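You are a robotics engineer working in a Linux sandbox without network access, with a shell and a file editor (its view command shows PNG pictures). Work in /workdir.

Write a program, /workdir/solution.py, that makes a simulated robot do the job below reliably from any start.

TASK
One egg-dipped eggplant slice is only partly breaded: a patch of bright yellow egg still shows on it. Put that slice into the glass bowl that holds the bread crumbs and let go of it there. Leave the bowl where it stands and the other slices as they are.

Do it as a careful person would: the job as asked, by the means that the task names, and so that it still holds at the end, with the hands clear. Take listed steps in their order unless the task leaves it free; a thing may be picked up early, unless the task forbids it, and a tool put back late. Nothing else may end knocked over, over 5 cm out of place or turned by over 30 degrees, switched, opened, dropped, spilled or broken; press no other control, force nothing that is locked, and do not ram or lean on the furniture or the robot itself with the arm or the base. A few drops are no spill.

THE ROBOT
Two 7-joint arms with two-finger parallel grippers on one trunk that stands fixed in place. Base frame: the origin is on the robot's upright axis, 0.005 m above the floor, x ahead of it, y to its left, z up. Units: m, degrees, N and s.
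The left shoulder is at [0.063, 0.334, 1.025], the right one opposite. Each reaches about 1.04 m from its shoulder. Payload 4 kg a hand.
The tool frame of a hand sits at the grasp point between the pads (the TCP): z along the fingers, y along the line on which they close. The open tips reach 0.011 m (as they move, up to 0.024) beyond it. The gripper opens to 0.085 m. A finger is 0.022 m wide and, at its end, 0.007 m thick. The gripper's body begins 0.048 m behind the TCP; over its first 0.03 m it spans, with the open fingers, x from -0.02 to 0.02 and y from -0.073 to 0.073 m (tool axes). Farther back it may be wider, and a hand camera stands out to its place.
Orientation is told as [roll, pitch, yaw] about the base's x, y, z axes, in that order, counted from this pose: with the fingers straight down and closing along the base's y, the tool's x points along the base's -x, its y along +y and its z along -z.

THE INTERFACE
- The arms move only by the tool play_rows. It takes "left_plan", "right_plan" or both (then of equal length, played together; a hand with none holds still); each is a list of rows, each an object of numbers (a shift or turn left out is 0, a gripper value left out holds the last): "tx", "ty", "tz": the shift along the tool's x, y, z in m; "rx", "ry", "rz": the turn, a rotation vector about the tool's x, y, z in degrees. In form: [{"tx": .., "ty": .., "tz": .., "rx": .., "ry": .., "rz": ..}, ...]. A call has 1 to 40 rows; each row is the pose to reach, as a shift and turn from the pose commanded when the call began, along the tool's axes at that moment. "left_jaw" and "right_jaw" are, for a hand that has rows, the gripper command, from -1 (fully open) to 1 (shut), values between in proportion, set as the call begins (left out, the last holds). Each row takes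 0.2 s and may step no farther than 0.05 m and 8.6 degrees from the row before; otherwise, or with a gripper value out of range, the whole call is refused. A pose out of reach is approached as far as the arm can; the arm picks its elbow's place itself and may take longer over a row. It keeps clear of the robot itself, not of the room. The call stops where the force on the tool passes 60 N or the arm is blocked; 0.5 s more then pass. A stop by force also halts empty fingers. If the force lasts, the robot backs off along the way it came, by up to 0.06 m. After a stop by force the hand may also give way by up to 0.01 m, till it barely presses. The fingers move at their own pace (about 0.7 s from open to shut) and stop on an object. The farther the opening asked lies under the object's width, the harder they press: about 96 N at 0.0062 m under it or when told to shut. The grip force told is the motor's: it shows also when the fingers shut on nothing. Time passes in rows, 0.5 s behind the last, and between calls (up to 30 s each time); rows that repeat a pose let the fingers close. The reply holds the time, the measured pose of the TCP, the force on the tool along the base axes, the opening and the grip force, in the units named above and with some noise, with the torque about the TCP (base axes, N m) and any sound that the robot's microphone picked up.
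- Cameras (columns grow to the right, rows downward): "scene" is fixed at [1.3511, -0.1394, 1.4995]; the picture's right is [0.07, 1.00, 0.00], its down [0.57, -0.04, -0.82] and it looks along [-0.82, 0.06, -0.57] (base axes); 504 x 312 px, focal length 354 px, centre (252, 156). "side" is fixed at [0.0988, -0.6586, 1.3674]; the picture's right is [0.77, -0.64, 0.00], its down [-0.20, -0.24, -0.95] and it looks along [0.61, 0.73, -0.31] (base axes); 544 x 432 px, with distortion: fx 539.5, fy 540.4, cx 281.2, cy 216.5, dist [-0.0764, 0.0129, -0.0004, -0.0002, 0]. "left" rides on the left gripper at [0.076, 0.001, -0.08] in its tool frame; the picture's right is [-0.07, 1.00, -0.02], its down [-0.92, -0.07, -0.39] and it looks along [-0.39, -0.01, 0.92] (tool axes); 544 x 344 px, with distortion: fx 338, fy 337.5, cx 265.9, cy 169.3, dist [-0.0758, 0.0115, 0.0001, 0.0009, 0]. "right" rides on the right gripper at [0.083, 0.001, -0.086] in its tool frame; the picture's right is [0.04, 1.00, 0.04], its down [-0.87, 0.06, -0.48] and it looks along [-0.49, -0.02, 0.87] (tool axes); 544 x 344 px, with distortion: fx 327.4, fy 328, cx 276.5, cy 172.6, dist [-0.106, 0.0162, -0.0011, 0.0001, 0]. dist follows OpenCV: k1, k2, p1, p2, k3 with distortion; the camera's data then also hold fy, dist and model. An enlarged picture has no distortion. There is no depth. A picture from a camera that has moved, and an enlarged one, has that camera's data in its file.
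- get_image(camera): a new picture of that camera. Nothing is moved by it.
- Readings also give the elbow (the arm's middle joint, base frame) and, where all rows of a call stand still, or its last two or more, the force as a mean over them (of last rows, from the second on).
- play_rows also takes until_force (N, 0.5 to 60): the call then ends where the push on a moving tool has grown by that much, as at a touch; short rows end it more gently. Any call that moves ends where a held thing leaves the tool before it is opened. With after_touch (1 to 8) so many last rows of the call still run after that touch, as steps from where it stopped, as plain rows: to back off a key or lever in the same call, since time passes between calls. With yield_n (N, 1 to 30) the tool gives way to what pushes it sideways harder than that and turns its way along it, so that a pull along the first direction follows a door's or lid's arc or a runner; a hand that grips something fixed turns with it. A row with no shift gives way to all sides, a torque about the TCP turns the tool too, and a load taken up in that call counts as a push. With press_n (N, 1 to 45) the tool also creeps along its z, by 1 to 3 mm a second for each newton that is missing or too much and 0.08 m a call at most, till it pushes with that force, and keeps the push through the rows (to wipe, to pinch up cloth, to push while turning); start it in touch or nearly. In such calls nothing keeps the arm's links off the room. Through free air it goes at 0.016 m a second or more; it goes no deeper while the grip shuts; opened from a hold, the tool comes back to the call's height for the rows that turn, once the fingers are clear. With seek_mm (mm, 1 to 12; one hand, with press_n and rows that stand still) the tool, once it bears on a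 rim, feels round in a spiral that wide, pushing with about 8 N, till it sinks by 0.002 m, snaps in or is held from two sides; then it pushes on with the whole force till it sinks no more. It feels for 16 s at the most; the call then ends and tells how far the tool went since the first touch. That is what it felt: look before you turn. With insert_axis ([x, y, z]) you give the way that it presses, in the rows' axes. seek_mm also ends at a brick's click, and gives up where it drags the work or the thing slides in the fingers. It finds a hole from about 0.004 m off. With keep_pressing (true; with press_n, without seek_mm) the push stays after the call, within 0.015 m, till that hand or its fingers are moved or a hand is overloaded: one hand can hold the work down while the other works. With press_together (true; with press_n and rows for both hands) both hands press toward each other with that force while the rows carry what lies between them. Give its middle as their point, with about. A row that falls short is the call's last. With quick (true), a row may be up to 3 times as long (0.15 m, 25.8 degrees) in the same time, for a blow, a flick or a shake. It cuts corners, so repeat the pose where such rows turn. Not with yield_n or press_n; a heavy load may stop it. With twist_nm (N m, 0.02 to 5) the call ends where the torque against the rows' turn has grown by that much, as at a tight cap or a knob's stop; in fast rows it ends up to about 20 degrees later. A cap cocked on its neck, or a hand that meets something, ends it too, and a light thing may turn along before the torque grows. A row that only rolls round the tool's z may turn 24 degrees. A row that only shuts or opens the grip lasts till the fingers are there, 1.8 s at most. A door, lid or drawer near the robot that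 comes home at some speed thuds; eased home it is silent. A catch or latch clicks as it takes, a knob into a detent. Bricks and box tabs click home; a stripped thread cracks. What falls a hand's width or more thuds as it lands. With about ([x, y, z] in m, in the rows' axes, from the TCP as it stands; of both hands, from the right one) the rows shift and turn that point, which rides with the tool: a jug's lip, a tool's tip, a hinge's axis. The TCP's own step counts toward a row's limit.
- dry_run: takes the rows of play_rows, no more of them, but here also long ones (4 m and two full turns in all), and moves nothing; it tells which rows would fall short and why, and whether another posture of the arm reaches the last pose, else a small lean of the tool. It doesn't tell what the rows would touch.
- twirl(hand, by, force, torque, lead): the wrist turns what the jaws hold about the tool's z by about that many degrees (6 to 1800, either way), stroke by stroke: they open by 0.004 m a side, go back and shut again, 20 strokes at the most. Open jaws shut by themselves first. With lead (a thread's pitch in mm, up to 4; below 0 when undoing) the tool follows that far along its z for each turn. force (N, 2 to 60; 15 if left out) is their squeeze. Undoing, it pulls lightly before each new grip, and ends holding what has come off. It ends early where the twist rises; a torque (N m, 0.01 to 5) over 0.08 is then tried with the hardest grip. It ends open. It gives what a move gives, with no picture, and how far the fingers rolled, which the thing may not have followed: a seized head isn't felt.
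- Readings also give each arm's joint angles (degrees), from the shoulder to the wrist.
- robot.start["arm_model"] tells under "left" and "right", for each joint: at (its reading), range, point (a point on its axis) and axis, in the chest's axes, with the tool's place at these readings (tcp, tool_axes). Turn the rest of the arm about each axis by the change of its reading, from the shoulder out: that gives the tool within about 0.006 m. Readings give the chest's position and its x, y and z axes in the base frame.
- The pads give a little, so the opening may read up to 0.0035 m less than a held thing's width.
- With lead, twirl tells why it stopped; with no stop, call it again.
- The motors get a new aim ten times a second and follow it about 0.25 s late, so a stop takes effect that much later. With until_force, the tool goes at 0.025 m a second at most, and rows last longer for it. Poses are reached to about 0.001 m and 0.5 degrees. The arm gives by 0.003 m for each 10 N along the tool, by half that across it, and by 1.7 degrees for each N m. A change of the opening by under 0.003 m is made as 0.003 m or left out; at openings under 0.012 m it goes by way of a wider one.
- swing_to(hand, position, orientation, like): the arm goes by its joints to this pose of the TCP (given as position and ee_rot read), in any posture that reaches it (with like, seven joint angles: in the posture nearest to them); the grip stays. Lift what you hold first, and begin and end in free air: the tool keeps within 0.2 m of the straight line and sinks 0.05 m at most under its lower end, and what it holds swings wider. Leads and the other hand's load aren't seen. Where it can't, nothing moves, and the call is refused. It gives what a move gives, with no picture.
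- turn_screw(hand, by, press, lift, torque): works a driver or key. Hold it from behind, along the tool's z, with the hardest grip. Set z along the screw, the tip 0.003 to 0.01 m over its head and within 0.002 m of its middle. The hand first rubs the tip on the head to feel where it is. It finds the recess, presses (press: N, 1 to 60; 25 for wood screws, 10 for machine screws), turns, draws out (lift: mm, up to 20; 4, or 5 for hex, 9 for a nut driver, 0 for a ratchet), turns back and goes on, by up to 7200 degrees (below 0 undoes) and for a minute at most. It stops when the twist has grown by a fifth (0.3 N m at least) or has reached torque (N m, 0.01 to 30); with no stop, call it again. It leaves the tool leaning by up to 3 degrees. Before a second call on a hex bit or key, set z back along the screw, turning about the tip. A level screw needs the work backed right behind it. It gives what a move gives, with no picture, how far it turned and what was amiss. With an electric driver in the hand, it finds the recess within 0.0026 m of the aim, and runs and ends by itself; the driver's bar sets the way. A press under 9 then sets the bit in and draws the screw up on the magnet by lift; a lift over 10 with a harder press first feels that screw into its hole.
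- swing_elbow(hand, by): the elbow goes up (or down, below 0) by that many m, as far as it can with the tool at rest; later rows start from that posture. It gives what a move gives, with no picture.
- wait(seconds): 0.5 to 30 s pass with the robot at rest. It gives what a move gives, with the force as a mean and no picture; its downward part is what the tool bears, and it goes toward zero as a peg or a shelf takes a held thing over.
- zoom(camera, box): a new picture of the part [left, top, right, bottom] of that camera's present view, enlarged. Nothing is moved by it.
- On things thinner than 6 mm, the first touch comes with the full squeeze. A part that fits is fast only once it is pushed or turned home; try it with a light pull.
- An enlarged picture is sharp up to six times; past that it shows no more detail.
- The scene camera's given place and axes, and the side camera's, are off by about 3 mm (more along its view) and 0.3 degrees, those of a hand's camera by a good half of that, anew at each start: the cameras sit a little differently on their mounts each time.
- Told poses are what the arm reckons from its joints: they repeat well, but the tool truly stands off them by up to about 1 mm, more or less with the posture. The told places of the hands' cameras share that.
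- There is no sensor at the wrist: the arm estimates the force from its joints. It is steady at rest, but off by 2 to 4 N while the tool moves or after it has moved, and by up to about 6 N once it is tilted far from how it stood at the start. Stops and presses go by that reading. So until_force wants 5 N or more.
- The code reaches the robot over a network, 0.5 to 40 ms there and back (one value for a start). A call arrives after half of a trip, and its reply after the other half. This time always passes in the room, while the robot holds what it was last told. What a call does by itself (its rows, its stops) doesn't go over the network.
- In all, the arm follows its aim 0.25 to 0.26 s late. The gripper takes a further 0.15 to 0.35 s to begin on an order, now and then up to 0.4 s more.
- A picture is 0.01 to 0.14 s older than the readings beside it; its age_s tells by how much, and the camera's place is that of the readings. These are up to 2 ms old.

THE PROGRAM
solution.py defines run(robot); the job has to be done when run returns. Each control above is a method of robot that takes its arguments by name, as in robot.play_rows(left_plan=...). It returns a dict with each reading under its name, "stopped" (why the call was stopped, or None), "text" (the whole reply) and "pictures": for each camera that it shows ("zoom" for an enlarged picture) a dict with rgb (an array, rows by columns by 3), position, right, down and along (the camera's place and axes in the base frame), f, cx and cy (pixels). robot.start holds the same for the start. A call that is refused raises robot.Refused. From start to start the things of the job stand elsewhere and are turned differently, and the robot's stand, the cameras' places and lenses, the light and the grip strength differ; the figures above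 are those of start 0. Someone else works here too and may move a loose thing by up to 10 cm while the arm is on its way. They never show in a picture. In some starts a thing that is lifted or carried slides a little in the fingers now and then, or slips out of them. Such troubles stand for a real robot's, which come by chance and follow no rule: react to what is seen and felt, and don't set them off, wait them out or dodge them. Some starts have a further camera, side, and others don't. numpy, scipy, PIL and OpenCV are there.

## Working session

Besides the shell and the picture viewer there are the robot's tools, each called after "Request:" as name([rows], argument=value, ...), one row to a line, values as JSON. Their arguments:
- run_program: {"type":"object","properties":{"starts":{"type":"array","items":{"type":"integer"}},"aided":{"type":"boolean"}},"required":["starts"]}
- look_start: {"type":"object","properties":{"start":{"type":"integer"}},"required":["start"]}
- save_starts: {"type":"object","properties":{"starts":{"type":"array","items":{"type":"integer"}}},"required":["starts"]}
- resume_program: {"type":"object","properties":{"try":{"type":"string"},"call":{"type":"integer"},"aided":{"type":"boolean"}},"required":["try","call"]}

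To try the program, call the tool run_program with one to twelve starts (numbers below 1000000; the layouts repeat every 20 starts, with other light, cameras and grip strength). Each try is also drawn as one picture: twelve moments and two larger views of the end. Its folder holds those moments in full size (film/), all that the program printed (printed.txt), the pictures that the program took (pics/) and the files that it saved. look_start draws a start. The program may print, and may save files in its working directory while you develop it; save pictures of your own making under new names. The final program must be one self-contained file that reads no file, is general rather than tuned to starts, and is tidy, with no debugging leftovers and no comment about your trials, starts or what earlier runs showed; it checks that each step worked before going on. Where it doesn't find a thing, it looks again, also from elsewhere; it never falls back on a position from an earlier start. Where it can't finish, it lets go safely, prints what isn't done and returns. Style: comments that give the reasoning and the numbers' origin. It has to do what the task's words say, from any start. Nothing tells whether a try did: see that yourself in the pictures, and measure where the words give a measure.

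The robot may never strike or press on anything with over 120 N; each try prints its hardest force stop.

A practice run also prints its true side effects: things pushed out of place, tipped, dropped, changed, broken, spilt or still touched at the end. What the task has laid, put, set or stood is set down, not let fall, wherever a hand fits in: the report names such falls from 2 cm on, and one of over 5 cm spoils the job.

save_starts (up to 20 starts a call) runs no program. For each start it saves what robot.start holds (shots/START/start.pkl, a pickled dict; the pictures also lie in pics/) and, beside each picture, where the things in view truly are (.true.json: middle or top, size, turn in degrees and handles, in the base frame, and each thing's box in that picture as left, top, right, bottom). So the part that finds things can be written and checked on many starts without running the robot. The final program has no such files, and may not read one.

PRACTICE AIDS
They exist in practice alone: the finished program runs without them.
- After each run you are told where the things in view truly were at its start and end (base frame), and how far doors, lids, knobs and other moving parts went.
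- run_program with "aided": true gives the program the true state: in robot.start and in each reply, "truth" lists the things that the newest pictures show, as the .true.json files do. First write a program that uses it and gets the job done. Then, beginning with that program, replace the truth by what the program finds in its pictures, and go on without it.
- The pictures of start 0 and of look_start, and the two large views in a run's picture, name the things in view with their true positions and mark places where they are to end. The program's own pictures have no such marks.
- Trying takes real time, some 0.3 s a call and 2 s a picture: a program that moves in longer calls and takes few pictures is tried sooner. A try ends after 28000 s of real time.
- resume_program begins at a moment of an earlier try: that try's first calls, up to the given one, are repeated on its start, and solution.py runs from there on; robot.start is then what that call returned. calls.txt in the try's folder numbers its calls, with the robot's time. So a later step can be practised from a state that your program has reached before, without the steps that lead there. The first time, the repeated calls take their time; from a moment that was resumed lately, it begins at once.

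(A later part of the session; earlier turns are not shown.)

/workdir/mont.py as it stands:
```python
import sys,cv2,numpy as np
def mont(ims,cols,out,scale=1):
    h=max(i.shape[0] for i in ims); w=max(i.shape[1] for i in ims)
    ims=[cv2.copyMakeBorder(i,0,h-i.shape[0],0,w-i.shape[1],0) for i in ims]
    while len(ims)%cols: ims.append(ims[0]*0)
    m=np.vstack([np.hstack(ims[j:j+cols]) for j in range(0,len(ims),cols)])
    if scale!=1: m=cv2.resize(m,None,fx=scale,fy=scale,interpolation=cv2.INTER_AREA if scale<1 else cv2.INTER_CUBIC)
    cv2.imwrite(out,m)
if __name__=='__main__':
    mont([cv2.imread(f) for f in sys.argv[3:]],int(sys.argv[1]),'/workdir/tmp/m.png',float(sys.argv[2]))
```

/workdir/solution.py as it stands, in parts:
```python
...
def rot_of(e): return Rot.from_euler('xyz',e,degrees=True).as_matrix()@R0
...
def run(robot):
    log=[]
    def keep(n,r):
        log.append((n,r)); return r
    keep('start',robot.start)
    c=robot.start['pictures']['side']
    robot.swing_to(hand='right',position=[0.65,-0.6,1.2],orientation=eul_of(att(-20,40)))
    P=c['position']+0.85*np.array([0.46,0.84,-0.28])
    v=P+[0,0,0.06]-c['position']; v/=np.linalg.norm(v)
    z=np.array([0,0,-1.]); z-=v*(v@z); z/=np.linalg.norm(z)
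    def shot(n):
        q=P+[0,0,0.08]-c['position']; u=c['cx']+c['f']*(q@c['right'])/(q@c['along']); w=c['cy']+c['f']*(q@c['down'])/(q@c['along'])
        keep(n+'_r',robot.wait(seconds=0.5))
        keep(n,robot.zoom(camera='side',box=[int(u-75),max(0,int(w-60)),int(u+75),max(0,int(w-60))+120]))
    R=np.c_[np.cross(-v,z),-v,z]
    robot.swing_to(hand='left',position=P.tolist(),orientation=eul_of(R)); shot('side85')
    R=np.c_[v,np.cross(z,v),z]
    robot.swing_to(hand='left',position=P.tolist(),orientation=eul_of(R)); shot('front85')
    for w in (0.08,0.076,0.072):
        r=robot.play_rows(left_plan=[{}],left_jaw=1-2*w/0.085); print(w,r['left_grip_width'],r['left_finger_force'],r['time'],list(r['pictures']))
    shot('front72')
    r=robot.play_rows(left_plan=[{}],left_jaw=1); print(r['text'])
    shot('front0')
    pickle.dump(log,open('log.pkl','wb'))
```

Request:
run_program(starts=[0], aided=true)

```text
start 0: the program ran to its end; ended at 29 s after 15 calls; force stops 0; side effects: none; picture: runs/004_start0/film.png
truly, at the start (base frame, m): egg-dipped eggplant slice middle [0.89, -0.026, 0.921], turned 62.0 degrees; crumb bowl top [0.835, -0.204, 0.9], turned 2.0 degrees
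truly, at the end (base frame, m): egg-dipped eggplant slice middle [0.89, -0.026, 0.921], turned 62.0 degrees; crumb bowl top [0.835, -0.204, 0.9], turned 2.0 degrees; raw eggplant slice middle [0.852, -0.497, 0.931], turned 93.0 degrees; raw eggplant slice middle [0.856, -0.495, 0.919], turned 43.0 degrees; raw eggplant slice middle [0.854, -0.496, 0.907], turned -7.0 degrees; white slice plate middle [0.854, -0.496, 0.905], turned -7.0 degrees; white baking dish middle [0.816, -0.809, 0.925], turned 83.0 degrees; eggplant stem end middle [0.981, -0.582, 0.921], turned 52.0 degrees
0.08 0.0806 0.1 22.8 []
0.076 0.0764 0.0 23.9 []
0.072 0.0726 0.1 24.8 []
time: 27.7
left_position: [0.49, 0.0554, 1.1296]
left_ee_rot: [0.1, -12.4, -118.7]
left_force: [1.4, -2.0, 0.6]
left_mean force: [1.43, -1.92, 0.61]
left_torque: [0.29, 0.19, -0.19]
left_grip_width: 0.0
left_finger_force: 76.7
left_joint angles: [25.5, 27.9, 1.0, 55.7, -12.9, 97.0, -87.4]
left_elbow: [0.2399, 0.25, 1.397]
right_position: [0.6501, -0.6002, 1.2001]
right_ee_rot: [0.2, 40.0, 160.4]
right_force: [-0.9, 0.4, 2.0]
right_mean force: [-0.88, 0.31, 1.97]
right_torque: [0.07, -0.2, -0.21]
right_grip_width: 0.0851
right_finger_force: 0.1
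right_joint angles: [-7.3, 19.9, 30.4, 69.2, -22.2, 55.1, 19.5]
right_elbow: [0.2041, -0.3551, 1.419]
left joints allow a turn about the tool's z of: [300.0, -100.0]
chest position: [-0.0, -0.0001, 1.0248]
chest axes: [[1.0, 0.0, 0.0], [0.0, 1.0, 0.0], [0.0, 0.0, 1.0]]
```

```bash
cd /workdir; cat > tmp/grid.py <<'EOF'
import pickle,sys,numpy as np,cv2
sys.path.insert(0,'/workdir')
from solution import *
from mont import mont
L=dict(pickle.load(open('runs/004_start0/log.pkl','rb')))
ims=[]
for n,ax in (('side85',0),('front85',1),('front72',1),('front0',1)):
    r=L[n+'_r']; c=L[n]['pictures']['zoom']; R=rot_of(r['left_ee_rot']); P=np.array(r['left_position'])
    s=4
    a,z=np.meshgrid(np.arange(-100*s,100*s)/s/1000,np.arange(-170*s,30*s)/s/1000)
    q=P+a[...,None]*R[:,ax]+z[...,None]*R[:,2]-c['position']
    u=c['cx']-.5+c['f']*(q@c['right'])/(q@c['along']); v=c['cy']-.5+c['f']*(q@c['down'])/(q@c['along'])
    im=cv2.remap(((c['rgb'][...,::-1]/255.)**0.55*255).astype(np.uint8),u.astype('f'),v.astype('f'),cv2.INTER_CUBIC)
    for k in range(-100,100,10):
        for j in range(-170,30,10): cv2.circle(im,((k+100)*s,(j+170)*s),1,(0,255,0) if k%50 and j%50 else (0,0,255),-1)
    for k in range(-80,100,20): cv2.putText(im,str(k),((k+100)*s-10,790),0,.4,(0,255,255))
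    for j in range(-160,30,20): cv2.putText(im,str(j),(2,(j+170)*s+4),0,.4,(0,255,255))
    ims.append(im)
mont(ims,2,'tmp/m.png')
EOF
python3 tmp/grid.py
```

```text
(no output)
```

View /workdir/tmp/m.png

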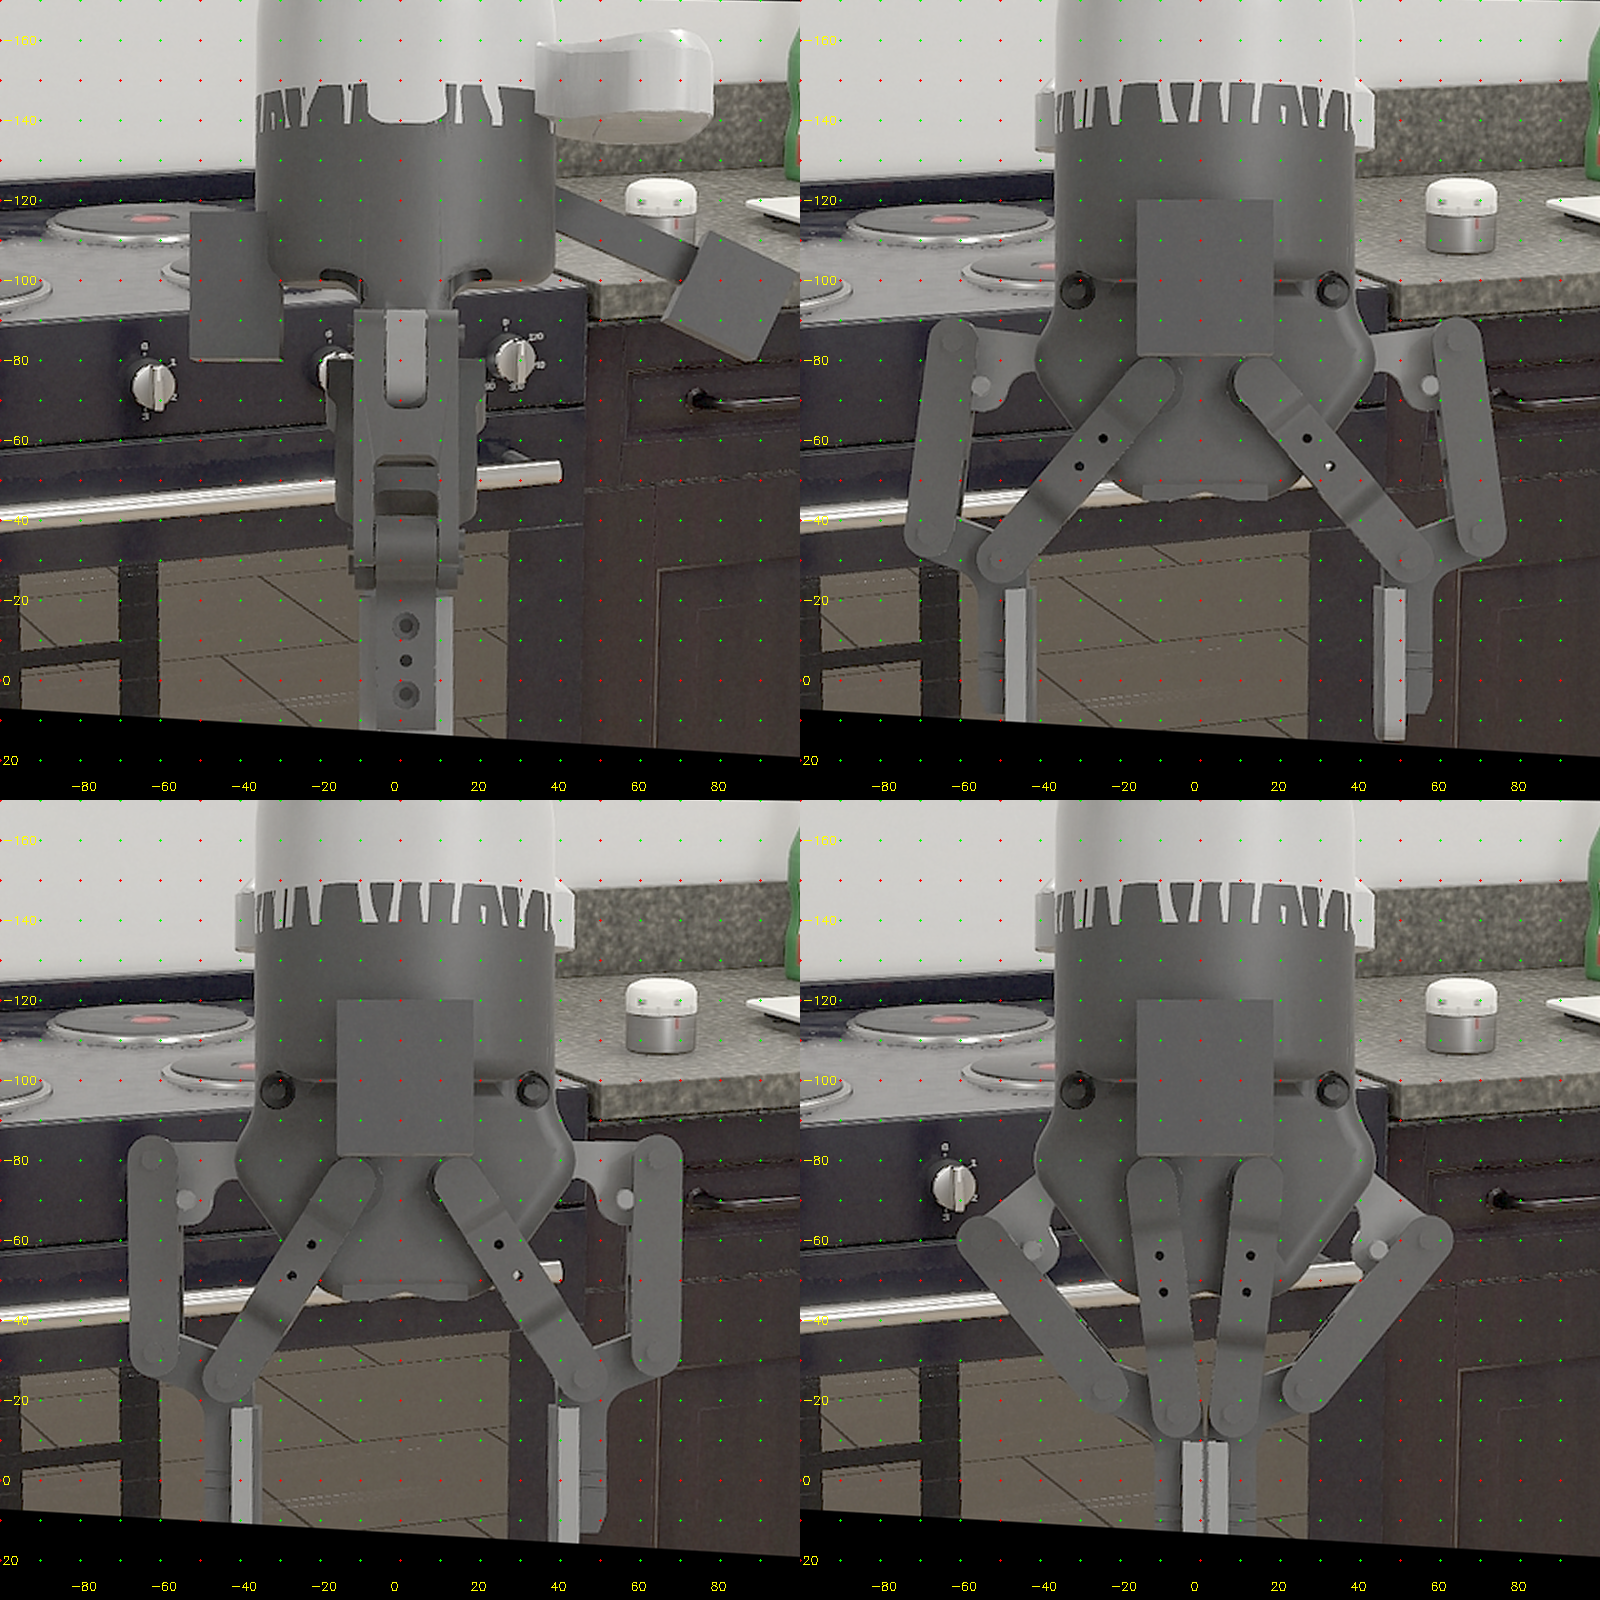

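```bash
cd /workdir; cat > solution.py <<'EOF'
import pickle
import numpy as np
from scipy.spatial.transform import Rotation as Rot
R0=np.diag([-1.,1,-1])
def rot_of(e): return Rot.from_euler('xyz',e,degrees=True).as_matrix()@R0
def eul_of(R): return Rot.from_matrix(R@R0).as_euler('xyz',degrees=True).tolist()
def att(az,tilt): return Rot.from_euler('ZYZ',[az,-tilt,180],degrees=True).as_matrix()@R0
def tip(w): return 0.024-0.0572+np.sqrt(0.0572**2-(w/2-0.006)**2)
UP=np.array([0,0,1.])
def run(robot):
    log=[]; st={'r':robot.start}; H='right'
    def keep(n,r):
        log.append((n,r))
        if 'time' in r:
            st['r']=r; print(n,r['time'],r['stopped'],*[r.get(H+'_'+k) for k in ('position','ee_rot','force','grip_width','finger_force','joint angles')],[k for k in r if k not in robot.start and 'mean' not in k])
        else: print(n,[t for t in r['truth'] if t['name'] in('egg-dipped eggplant slice',)])
        return r
    def go(n,P,R,step=0.03,jaw=None,hold=0,**kw):
        p=np.array(st['r'][H+'_position']); r=rot_of(st['r'][H+'_ee_rot'])
        d=r.T@(P-p); a=Rot.from_matrix(r.T@R).as_rotvec(degrees=True)
        k=int(max(1,np.ceil(np.linalg.norm(d)/step),np.ceil(np.linalg.norm(a)/6)))
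        rows=[dict(zip(('tx','ty','tz','rx','ry','rz'),map(float,np.r_[d,a]*min(1,i/k)))) for i in range(1,k+1+hold)]
        if jaw is not None: kw[H+'_jaw']=1-2*jaw/0.085
        return keep(n,robot.play_rows(**{H+'_plan':rows},**kw))
    def jaw(w): return keep('jaw%.4f'%w,robot.play_rows(**{H+'_plan':[{}]*3,H+'_jaw':1-2*w/0.085}))
    def pics(n):
        keep(n,robot.get_image(camera=H)); keep(n+'_z',robot.zoom(camera='side',box=[340,225,500,352]))
    T={t['name']:t for t in robot.start['truth']}
    s=np.array(T['egg-dipped eggplant slice']['centre']); b=np.array(T['crumb bowl']['top'])
    keep('swing',robot.swing_to(hand=H,position=[0.70,-0.25,1.2],orientation=eul_of(att(5,45))))
    R=att(-12,52); th=np.radians(52); f=np.array([np.cos(np.radians(-12)),np.sin(np.radians(-12)),0])
    corner=R@[-0.011,0,tip(0.073)]
    P=s-0.006*UP-corner
    go('above',P+0.08*UP,R); pics('above')
    go('near',P+0.02*UP,R,hold=2)
    r=go('touch',P-0.012*UP,R,step=0.002,until_force=6)
    pics('touch')
    P=np.array(r[H+'_position'])+0.0055*UP
    go('back',P,R,hold=2)
    for w in (0.079,0.076,0.073,0.070):
        r=jaw(w)
        if r[H+'_finger_force']>15: break
    pics('held')
    go('lift',P+0.10*UP,R,step=0.015); pics('lifted')
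    R=att(10,35); f=np.array([np.cos(np.radians(10)),np.sin(np.radians(10)),0])
    go('over',b+0.008*f+0.13*UP,R); pics('over')
    go('in',b+0.008*f+0.07*UP,R,hold=2); pics('in')
    r=go('down',b+0.008*f+0.03*UP,R,step=0.002,until_force=6); pics('down')
    jaw(0.081); pics('open')
    go('out',b+0.008*f+0.15*UP,R); pics('out')
    pickle.dump(log,open('log.pkl','wb'))
EOF
```

```text
(no output)
```

Request:
run_program(starts=[0], aided=true)

```text
start 0: the program ran to its end; ended at 37 s after 33 calls; force stops 0; side effects: egg-dipped eggplant slice was let fall 5 cm into its place; picture: runs/005_start0/film.png
truly, at the start (base frame, m): egg-dipped eggplant slice middle [0.89, -0.026, 0.921], turned 62.0 degrees; crumb bowl top [0.835, -0.204, 0.9], turned 2.0 degrees
truly, at the end (base frame, m): egg-dipped eggplant slice middle [0.893, -0.024, 0.921], turned 66.0 degrees; crumb bowl top [0.835, -0.204, 0.9], turned 2.0 degrees; glass crumb bowl middle [0.835, -0.204, 0.93], turned 2.0 degrees; glass egg bowl middle [1.04, -0.202, 0.93], turned -7.0 degrees; can of tomatoes middle [1.004, -0.363, 0.95], turned 118.0 degrees; raw eggplant slice middle [1.001, -0.041, 0.92], turned 0.0 degrees; brown jar cap middle [1.131, -0.127, 1.022], turned -3.0 degrees; garlic powder jar middle [1.131, -0.127, 0.962], turned -3.0 degrees; raw eggplant slice middle [0.852, -0.497, 0.931], turned 93.0 degrees; raw eggplant slice middle [0.856, -0.495, 0.919], turned 43.0 degrees; raw eggplant slice middle [0.854, -0.496, 0.907], turned -7.0 degrees; white slice plate middle [0.854, -0.496, 0.905], turned -7.0 degrees; wooden cutting board middle [1.059, 0.021, 0.905], turned -8.0 degrees; foil seal middle [1.204, -0.197, 1.076], turned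 to 12.0 degrees (shut 0.0, open 150.0); bread crumb canister middle [1.196, -0.196, 0.981], turned 26.0 degrees; far cart drawer middle [0.966, -0.016, 0.758], slid to 0.0 (shut 0.0, open 0.28)
truly, parts that move: far cart drawer slides from 0 (shut) to 280 (open) mm: 0 at the start, 0 to 0 on the way, 0 at the end; foil seal turns from 0 (shut) to 150 (open) degrees: 12 at the start, 12 to 12 on the way, 12 at the end
9.9] [-1.0, 0.2, 1.0] 0.0703 0.0 [12.1, 46.0, 7.7, 50.2, -8.0, 49.0, 4.8] ["right joints allow a turn about the tool's z of"]
over [{'name': 'egg-dipped eggplant slice', 'centre': [0.893, -0.024, 0.921], 'size': [0.073, 0.084, 0.012], 'yaw': 66.0, 'tilt': 0, 'foot_top_z': [0.915, 0.927]}]
over_z [{'name': 'egg-dipped eggplant slice', 'centre': [0.893, -0.024, 0.921], 'size': [0.073, 0.084, 0.012], 'yaw': 66.0, 'tilt': 0, 'foot_top_z': [0.915, 0.927]}]
in 29.3 None [0.8428, -0.2032, 0.9704] [0.3, 35.2, -170.0] [0.3, 1.3, 0.0] 0.0703 0.0 [11.9, 47.7, 6.8, 57.9, -8.4, 39.5, 5.8] ["right joints allow a turn about the tool's z of"]
in [{'name': 'egg-dipped eggplant slice', 'centre': [0.893, -0.024, 0.921], 'size': [0.073, 0.084, 0.012], 'yaw': 66.0, 'tilt': 0, 'foot_top_z': [0.915, 0.927]}]
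in_z [{'name': 'egg-dipped eggplant slice', 'centre': [0.893, -0.024, 0.921], 'size': [0.073, 0.084, 0.012], 'yaw': 66.0, 'tilt': 0, 'foot_top_z': [0.915, 0.927]}]
down 34.1 None [0.8424, -0.203, 0.9305] [-0.3, 34.8, -169.9] [-1.4, 0.3, 1.2] 0.0703 0.1 [11.1, 49.9, 5.4, 60.9, -8.9, 34.8, 7.0] ["right joints allow a turn about the tool's z of"]
down [{'name': 'egg-dipped eggplant slice', 'centre': [0.893, -0.024, 0.921], 'size': [0.073, 0.084, 0.012], 'yaw': 66.0, 'tilt': 0, 'foot_top_z': [0.915, 0.927]}]
down_z [{'name': 'egg-dipped eggplant slice', 'centre': [0.893, -0.024, 0.921], 'size': [0.073, 0.084, 0.012], 'yaw': 66.0, 'tilt': 0, 'foot_top_z': [0.915, 0.927]}]
jaw0.0810 35.4 None [0.8424, -0.203, 0.9304] [-0.3, 34.8, -169.9] [-1.5, 0.3, 1.3] 0.0813 0.3 [11.1, 49.9, 5.4, 60.9, -8.9, 34.8, 7.0] ["right joints allow a turn about the tool's z of"]
open [{'name': 'egg-dipped eggplant slice', 'centre': [0.893, -0.024, 0.921], 'size': [0.073, 0.084, 0.012], 'yaw': 66.0, 'tilt': 0, 'foot_top_z': [0.915, 0.927]}]
open_z [{'name': 'egg-dipped eggplant slice', 'centre': [0.893, -0.024, 0.921], 'size': [0.073, 0.084, 0.012], 'yaw': 66.0, 'tilt': 0, 'foot_top_z': [0.915, 0.927]}]
out 36.8 None [0.8427, -0.2029, 1.0499] [-0.2, 34.8, -170.4] [0.7, 0.4, -0.1] 0.0813 0.0 [11.5, 45.8, 7.0, 46.8, -7.6, 52.9, 4.3] ["right joints allow a turn about the tool's z of"]
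out [{'name': 'egg-dipped eggplant slice', 'centre': [0.893, -0.024, 0.921], 'size': [0.073, 0.084, 0.012], 'yaw': 66.0, 'tilt': 0, 'foot_top_z': [0.915, 0.927]}]
out_z [{'name': 'egg-dipped eggplant slice', 'centre': [0.893, -0.024, 0.921], 'size': [0.073, 0.084, 0.012], 'yaw': 66.0, 'tilt': 0, 'foot_top_z': [0.915, 0.927]}]
```

```bash
cd /workdir; sed -e "s/\[\"right joints allow.*//" -e "s/'name': 'egg-dipped eggplant slice', //" -e "s/'size': \[0.073, 0.084, 0.012\], //" runs/005_start0/printed.txt | grep -v "_z " | head -16; cd runs/005_start0/pics; python3 ../../../mont.py 4 0.8 $(ls *.png | grep -v ^000 | sed -n '3,8p;13,14p')
```

```text
swing 7.0 None [0.6997, -0.2501, 1.1997] [0.1, 45.0, -174.8] [-0.3, 0.5, -0.2] 0.0851 0.0 [42.0, 18.7, 49.6, 78.0, -25.1, 45.8, 15.8] []
above 11.2 None [0.8859, -0.0249, 1.013] [-0.3, 51.9, 167.8] [-1.6, 1.1, 0.5] 0.0851 0.1 [39.6, 63.8, 37.4, 31.6, 1.7, 48.8, -46.5] 
above [{'centre': [0.89, -0.026, 0.921], 'yaw': 62.0, 'tilt': 0, 'foot_top_z': [0.915, 0.927]}]
near 12.6 None [0.8846, -0.0247, 0.9537] [-0.3, 52.0, 167.7] [-2.5, -1.1, -0.1] 0.0851 0.1 [41.7, 66.2, 38.5, 38.9, 2.5, 40.8, -50.3] 
touch 16.4 stopped in row 17 (right hand): the force on the tool changed by as much as was asked; the commanded pose now lies on the row's line, as far along as the tool got [0.8851, -0.0254, 0.9296] [0.0, 52.3, 168.0] [-1.7, 0.5, 2.3] 0.0851 0.5 [42.4, 67.7, 39.2, 41.0, 2.8, 37.8, -51.9] 
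touch [{'centre': [0.89, -0.026, 0.921], 'yaw': 62.0, 'tilt': 0, 'foot_top_z': [0.915, 0.927]}]
back 17.5 None [0.8852, -0.0255, 0.9347] [0.1, 51.8, 168.1] [-1.4, 1.7, -0.4] 0.0851 0.0 [41.9, 67.4, 38.6, 39.9, 2.6, 39.2, -51.1] 
jaw0.0790 19.0 None [0.8852, -0.0255, 0.9347] [0.1, 51.8, 168.1] [-1.4, 1.7, -0.4] 0.079 0.0 [41.9, 67.4, 38.6, 40.0, 2.6, 39.2, -51.1] 
jaw0.0760 20.2 None [0.8852, -0.0254, 0.9347] [0.1, 51.8, 168.1] [-1.4, 1.8, -0.4] 0.0764 0.1 [41.9, 67.4, 38.6, 40.0, 2.6, 39.2, -51.1] 
jaw0.0730 21.3 None [0.8852, -0.0254, 0.9348] [0.1, 51.8, 168.1] [-1.4, 1.9, -0.5] 0.0733 0.1 [41.9, 67.4, 38.6, 40.0, 2.6, 39.2, -51.1] 
jaw0.0700 22.4 None [0.8852, -0.0253, 0.935] [0.1, 51.8, 168.0] [-1.3, 2.0, -0.6] 0.0703 1.6 [41.9, 67.3, 38.6, 39.9, 2.6, 39.2, -51.1] 
held [{'centre': [0.892, -0.026, 0.921], 'yaw': 65.0, 'tilt': 0, 'foot_top_z': [0.915, 0.927]}]
lift 24.3 None [0.8846, -0.0248, 1.0348] [0.0, 51.7, 168.0] [-1.1, -0.1, 0.1] 0.0703 0.4 [38.6, 63.3, 36.3, 27.7, 2.1, 52.7, -45.4] 
lifted [{'centre': [0.893, -0.024, 0.921], 'yaw': 66.0, 'tilt': 0, 'foot_top_z': [0.915, 0.927]}]
over 27.0 None [0.8438, -0.2016, 1.0303] [0.3, 35.2, -169.9] [-1.0, 0.2, 1.0] 0.0703 0.0 [12.1, 46.0, 7.7, 50.2, -8.0, 49.0, 4.8] 
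over [{'centre': [0.893, -0.024, 0.921], 'yaw': 66.0, 'tilt': 0, 'foot_top_z': [0.915, 0.927]}]
```

View /workdir/tmp/m.png

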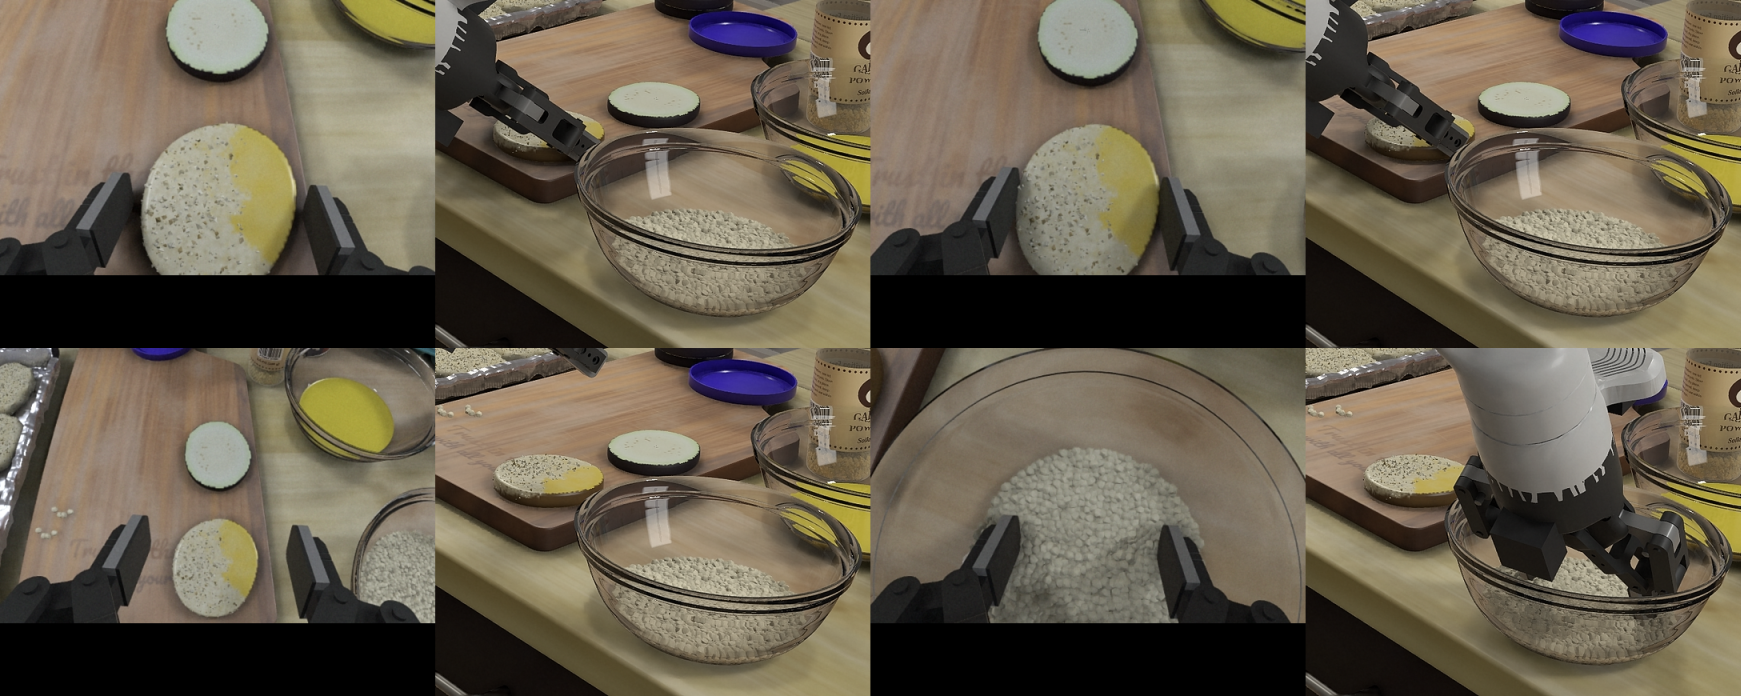

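```bash
cd /workdir; sed -i 's/for w in (0.079,0.076,0.073,0.070):/for w in (0.076,0.073,0.070,0.0669,0.0638,0.0607):/' solution.py
```

```text
(no output)
```

Request:
run_program(starts=[0], aided=true)

```text
start 0: the program ran to its end; ended at 41 s after 35 calls; force stops 0; side effects: dipped slice broken; picture: runs/006_start0/film.png
truly, at the start (base frame, m): egg-dipped eggplant slice middle [0.89, -0.026, 0.921], turned 62.0 degrees; crumb bowl top [0.835, -0.204, 0.9], turned 2.0 degrees
truly, at the end (base frame, m): egg-dipped eggplant slice middle [0.849, -0.201, 0.921], turned 89.0 degrees; crumb bowl top [0.835, -0.204, 0.9], turned 2.0 degrees; glass crumb bowl middle [0.835, -0.204, 0.93], turned 2.0 degrees; glass egg bowl middle [1.04, -0.202, 0.93], turned -7.0 degrees; can of tomatoes middle [1.004, -0.363, 0.95], turned 118.0 degrees; raw eggplant slice middle [1.001, -0.041, 0.92], turned 0.0 degrees; brown jar cap middle [1.131, -0.127, 1.022], turned -3.0 degrees; garlic powder jar middle [1.131, -0.127, 0.962], turned -3.0 degrees; raw eggplant slice middle [0.852, -0.497, 0.931], turned 93.0 degrees; raw eggplant slice middle [0.856, -0.495, 0.919], turned 43.0 degrees; raw eggplant slice middle [0.854, -0.496, 0.907], turned -7.0 degrees; white slice plate middle [0.854, -0.496, 0.905], turned -7.0 degrees; wooden cutting board middle [1.059, 0.021, 0.905], turned -8.0 degrees; foil seal middle [1.204, -0.197, 1.076], turned to 12.0 degrees (shut 0.0, open 150.0); bread crumb canister middle [1.196, -0.196, 0.981], turned 26.0 degrees; far cart drawer middle [0.966, -0.016, 0.758], slid to 0.0 (shut 0.0, open 0.28)
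truly, parts that move: far cart drawer slides from 0 (shut) to 280 (open) mm: 0 at the start, 0 to 0 on the way, 0 at the end; foil seal turns from 0 (shut) to 150 (open) degrees: 12 at the start, 12 to 12 on the way, 12 at the end
[-1.9, -0.1, 1.3] 0.0612 1.8 [12.1, 45.8, 7.8, 50.5, -8.6, 49.0, 5.4] ["right joints allow a turn about the tool's z of"]
over [{'name': 'egg-dipped eggplant slice', 'centre': [0.847, -0.201, 1.014], 'size': [0.073, 0.084, 0.012], 'yaw': 89.0, 'tilt': 16, 'foot_top_z': [0.994, 1.034]}]
over_z [{'name': 'egg-dipped eggplant slice', 'centre': [0.847, -0.201, 1.014], 'size': [0.073, 0.084, 0.012], 'yaw': 89.0, 'tilt': 16, 'foot_top_z': [0.994, 1.034]}]
in 32.9 None [0.8438, -0.2026, 0.9707] [0.2, 35.0, -169.8] [-3.0, 0.4, 0.7] 0.0612 2.7 [11.9, 48.0, 7.0, 57.3, -8.9, 40.1, 6.3] ["right joints allow a turn about the tool's z of"]
in [{'name': 'egg-dipped eggplant slice', 'centre': [0.849, -0.201, 0.954], 'size': [0.073, 0.084, 0.012], 'yaw': 89.0, 'tilt': 17, 'foot_top_z': [0.935, 0.974]}]
in_z [{'name': 'egg-dipped eggplant slice', 'centre': [0.849, -0.201, 0.954], 'size': [0.073, 0.084, 0.012], 'yaw': 89.0, 'tilt': 17, 'foot_top_z': [0.935, 0.974]}]
down 37.6 None [0.8424, -0.2027, 0.9301] [-0.2, 35.2, -170.3] [0.3, 0.4, 2.2] 0.0612 3.5 [11.7, 49.7, 6.2, 61.6, -9.3, 33.9, 6.7] ["right joints allow a turn about the tool's z of"]
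down [{'name': 'egg-dipped eggplant slice', 'centre': [0.849, -0.201, 0.92], 'size': [0.073, 0.084, 0.012], 'yaw': 90.0, 'tilt': 3, 'foot_top_z': [0.912, 0.928]}]
down_z [{'name': 'egg-dipped eggplant slice', 'centre': [0.849, -0.201, 0.92], 'size': [0.073, 0.084, 0.012], 'yaw': 90.0, 'tilt': 3, 'foot_top_z': [0.912, 0.928]}]
jaw0.0810 39.4 None [0.8423, -0.2027, 0.9302] [-0.2, 35.2, -170.4] [0.5, 0.5, 0.7] 0.0809 0.1 [11.7, 49.7, 6.2, 61.6, -9.3, 33.9, 6.7] ["right joints allow a turn about the tool's z of"]
open [{'name': 'egg-dipped eggplant slice', 'centre': [0.849, -0.201, 0.921], 'size': [0.073, 0.084, 0.012], 'yaw': 89.0, 'tilt': 2, 'foot_top_z': [0.913, 0.928]}]
open_z [{'name': 'egg-dipped eggplant slice', 'centre': [0.849, -0.201, 0.921], 'size': [0.073, 0.084, 0.012], 'yaw': 89.0, 'tilt': 2, 'foot_top_z': [0.913, 0.928]}]
out 40.7 None [0.8428, -0.2032, 1.0488] [-0.3, 34.7, -169.9] [-2.3, 0.2, -0.1] 0.0809 0.0 [11.3, 45.9, 7.1, 46.7, -8.3, 53.1, 5.2] ["right joints allow a turn about the tool's z of"]
out [{'name': 'egg-dipped eggplant slice', 'centre': [0.849, -0.201, 0.921], 'size': [0.073, 0.084, 0.012], 'yaw': 89.0, 'tilt': 2, 'foot_top_z': [0.913, 0.928]}]
out_z [{'name': 'egg-dipped eggplant slice', 'centre': [0.849, -0.201, 0.921], 'size': [0.073, 0.084, 0.012], 'yaw': 89.0, 'tilt': 2, 'foot_top_z': [0.913, 0.928]}]
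```

```bash
cd /workdir; cat > pr.sh <<'EOF'
sed -e "s/\[\"\(right\|left\) joints allow.*//" -e "s/'name': 'egg-dipped eggplant slice', //" -e "s/'size': \[0.073, 0.084, 0.012\], //" -e "s/the force on the tool changed.*tool got//" $1/printed.txt | grep -v "_z "
EOF
bash pr.sh runs/006_start0 | sed -n 5,17p; cd runs/006_start0/pics; python3 ../../../mont.py 4 0.8 $(ls *.png | grep -v ^000 | sed -n '5,8p;13,14p;17,18p')
```

```text
touch 16.5 stopped in row 17 (right hand):  [0.885, -0.0246, 0.9297] [0.0, 52.4, 168.0] [-1.5, 0.4, 2.3] 0.0851 0.3 [42.6, 67.7, 39.7, 41.2, 2.3, 37.6, -51.7] 
touch [{'centre': [0.89, -0.026, 0.921], 'yaw': 62.0, 'tilt': 0, 'foot_top_z': [0.915, 0.927]}]
back 17.6 None [0.8846, -0.0251, 0.9352] [-0.6, 51.7, 167.5] [-1.7, 1.3, -0.5] 0.0851 0.0 [42.0, 67.2, 38.9, 40.4, 1.9, 38.8, -50.9] 
jaw0.0760 19.1 None [0.8846, -0.0251, 0.9353] [-0.6, 51.7, 167.5] [-1.7, 1.3, -0.4] 0.076 0.1 [42.0, 67.2, 38.9, 40.4, 1.9, 38.8, -50.9] 
jaw0.0730 20.2 None [0.8846, -0.025, 0.9353] [-0.6, 51.7, 167.5] [-1.9, 1.3, -0.5] 0.0733 0.1 [42.0, 67.2, 38.9, 40.4, 1.9, 38.8, -50.9] 
jaw0.0700 21.4 None [0.8846, -0.025, 0.9354] [-0.6, 51.7, 167.5] [-1.8, 1.3, -0.3] 0.0703 1.6 [42.0, 67.2, 38.9, 40.4, 1.9, 38.8, -50.9] 
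jaw0.0669 22.9 None [0.8847, -0.0251, 0.9359] [-0.7, 51.8, 167.4] [-1.7, 1.7, 0.3] 0.0661 3.8 [42.0, 67.1, 38.9, 40.4, 1.9, 38.8, -50.9] 
jaw0.0638 24.2 None [0.8845, -0.025, 0.9359] [-0.8, 51.8, 167.3] [-2.2, 1.2, 1.7] 0.0635 5.7 [42.1, 67.1, 39.0, 40.6, 1.9, 38.6, -51.0] 
jaw0.0607 25.8 stopped in row 3 (right hand): the held thing left the tool; the commanded pose is now the measured one [0.8846, -0.025, 0.9347] [-0.3, 51.6, 167.9] [-1.3, 1.5, 1.8] 0.0612 3.7 [41.9, 67.3, 38.8, 40.2, 1.9, 39.0, -50.7] 
held [{'centre': [0.894, -0.026, 0.921], 'yaw': 67.0, 'tilt': 0, 'foot_top_z': [0.915, 0.927]}]
lift 27.9 None [0.8856, -0.0243, 1.0342] [0.0, 51.8, 168.0] [-1.3, 0.1, 1.2] 0.0612 2.3 [38.6, 63.5, 36.8, 27.6, 1.6, 52.6, -45.4] 
lifted [{'centre': [0.895, -0.026, 1.02], 'yaw': 66.0, 'tilt': 0, 'foot_top_z': [1.014, 1.027]}]
over 30.6 None [0.8421, -0.2022, 1.0302] [0.2, 35.1, -169.8] [-1.9, -0.1, 1.3] 0.0612 1.8 [12.1, 45.8, 7.8, 50.5, -8.6, 49.0, 5.4] 
```

View /workdir/tmp/m.png

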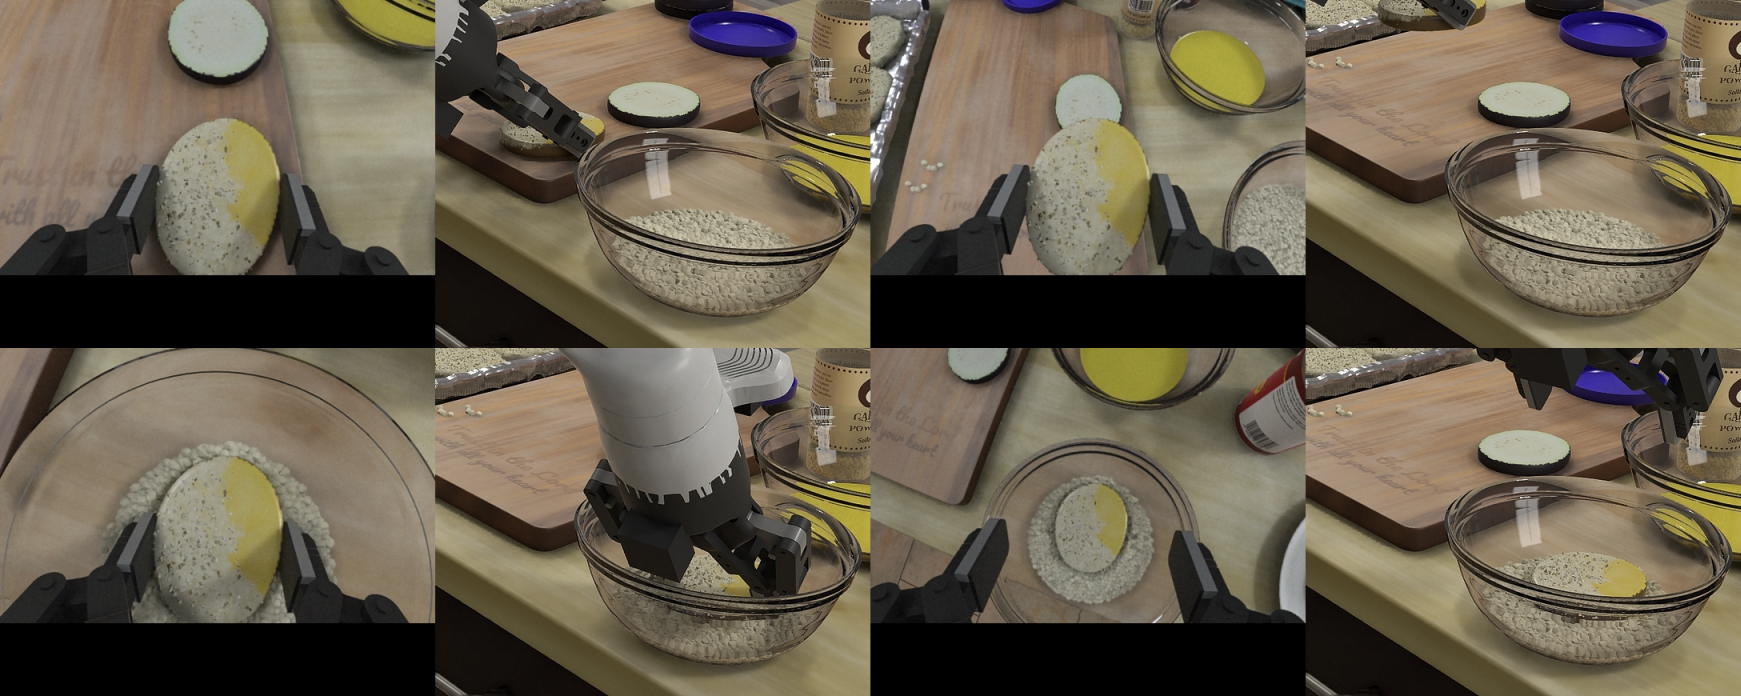

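```bash
cd /workdir; cat > tmp/prof.py <<'EOF'
import pickle,sys,numpy as np,cv2
sys.path.insert(0,'/workdir')
from mont import mont
L=dict(pickle.load(open('runs/002_start0/log.pkl','rb')))
def proj(c,X):
    q=X-c['position']; x=(q@c['right'])/(q@c['along']); y=(q@c['down'])/(q@c['along'])
    k1,k2,p1,p2,k3=c.get('dist',np.zeros(5)); r=x*x+y*y; k=1+k1*r+k2*r*r
    return c['cx']+c['f']*(x*k+2*p1*x*y+p2*(r+2*x*x))-.5, c['cy']+c.get('fy',c['f'])*(y*k+p1*(r+2*y*y)+2*p2*x*y)-.5
def plane(c,P,a1,a2,r1,r2,s):
    a,z=np.meshgrid(np.arange(r1[0]*s,r1[1]*s)/s/1000,np.arange(r2[0]*s,r2[1]*s)/s/1000)
    u,v=proj(c,P+a[...,None]*a1+z[...,None]*a2)
    im=cv2.remap(np.ascontiguousarray(c['rgb'][...,::-1]),u.astype('f'),v.astype('f'),cv2.INTER_CUBIC)
    for k in range(r1[0],r1[1],10):
        for j in range(r2[0],r2[1],10): cv2.circle(im,((k-r1[0])*s,(j-r2[0])*s),1,(0,255,0) if k%50 and j%50 else (0,0,255),-1)
    return im
c=L['sidez']['pictures']['zoom']; b=np.array([0.835,-0.204,0.895]); d=b-c['position']; d[2]=0; d/=np.linalg.norm(d)
im=np.ascontiguousarray(c['rgb'][...,::-1]); im=cv2.resize(im,None,fx=1.5,fy=1.5)
t=np.linspace(0,6.283,60)
for r,z in ((.037,0),(.058,.015),(.071,.035),(.080,.058),(.0865,.068)):
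    u,v=proj(c,b+np.c_[r*np.cos(t),r*np.sin(t),z+0*t])
    for p in zip(u,v): cv2.circle(im,(int(p[0]*1.5),int(p[1]*1.5)),1,(0,255,0),-1)
X,Y=np.eye(3)[:2]
mont([im,plane(L['sliceL']['pictures']['left'],np.array([.89,-.026,.927]),X,-Y,(-60,60),(-60,60),6),
plane(L['bowlR']['pictures']['right'],b+[0,0,.07],X,-Y,(-100,100),(-100,100),4),plane(L['bowlR']['pictures']['right'],b+[0,0,.02],X,-Y,(-100,100),(-100,100),4)],2,'tmp/m.png',0.8)
EOF
python3 tmp/prof.py
```

```text
(no output)
```

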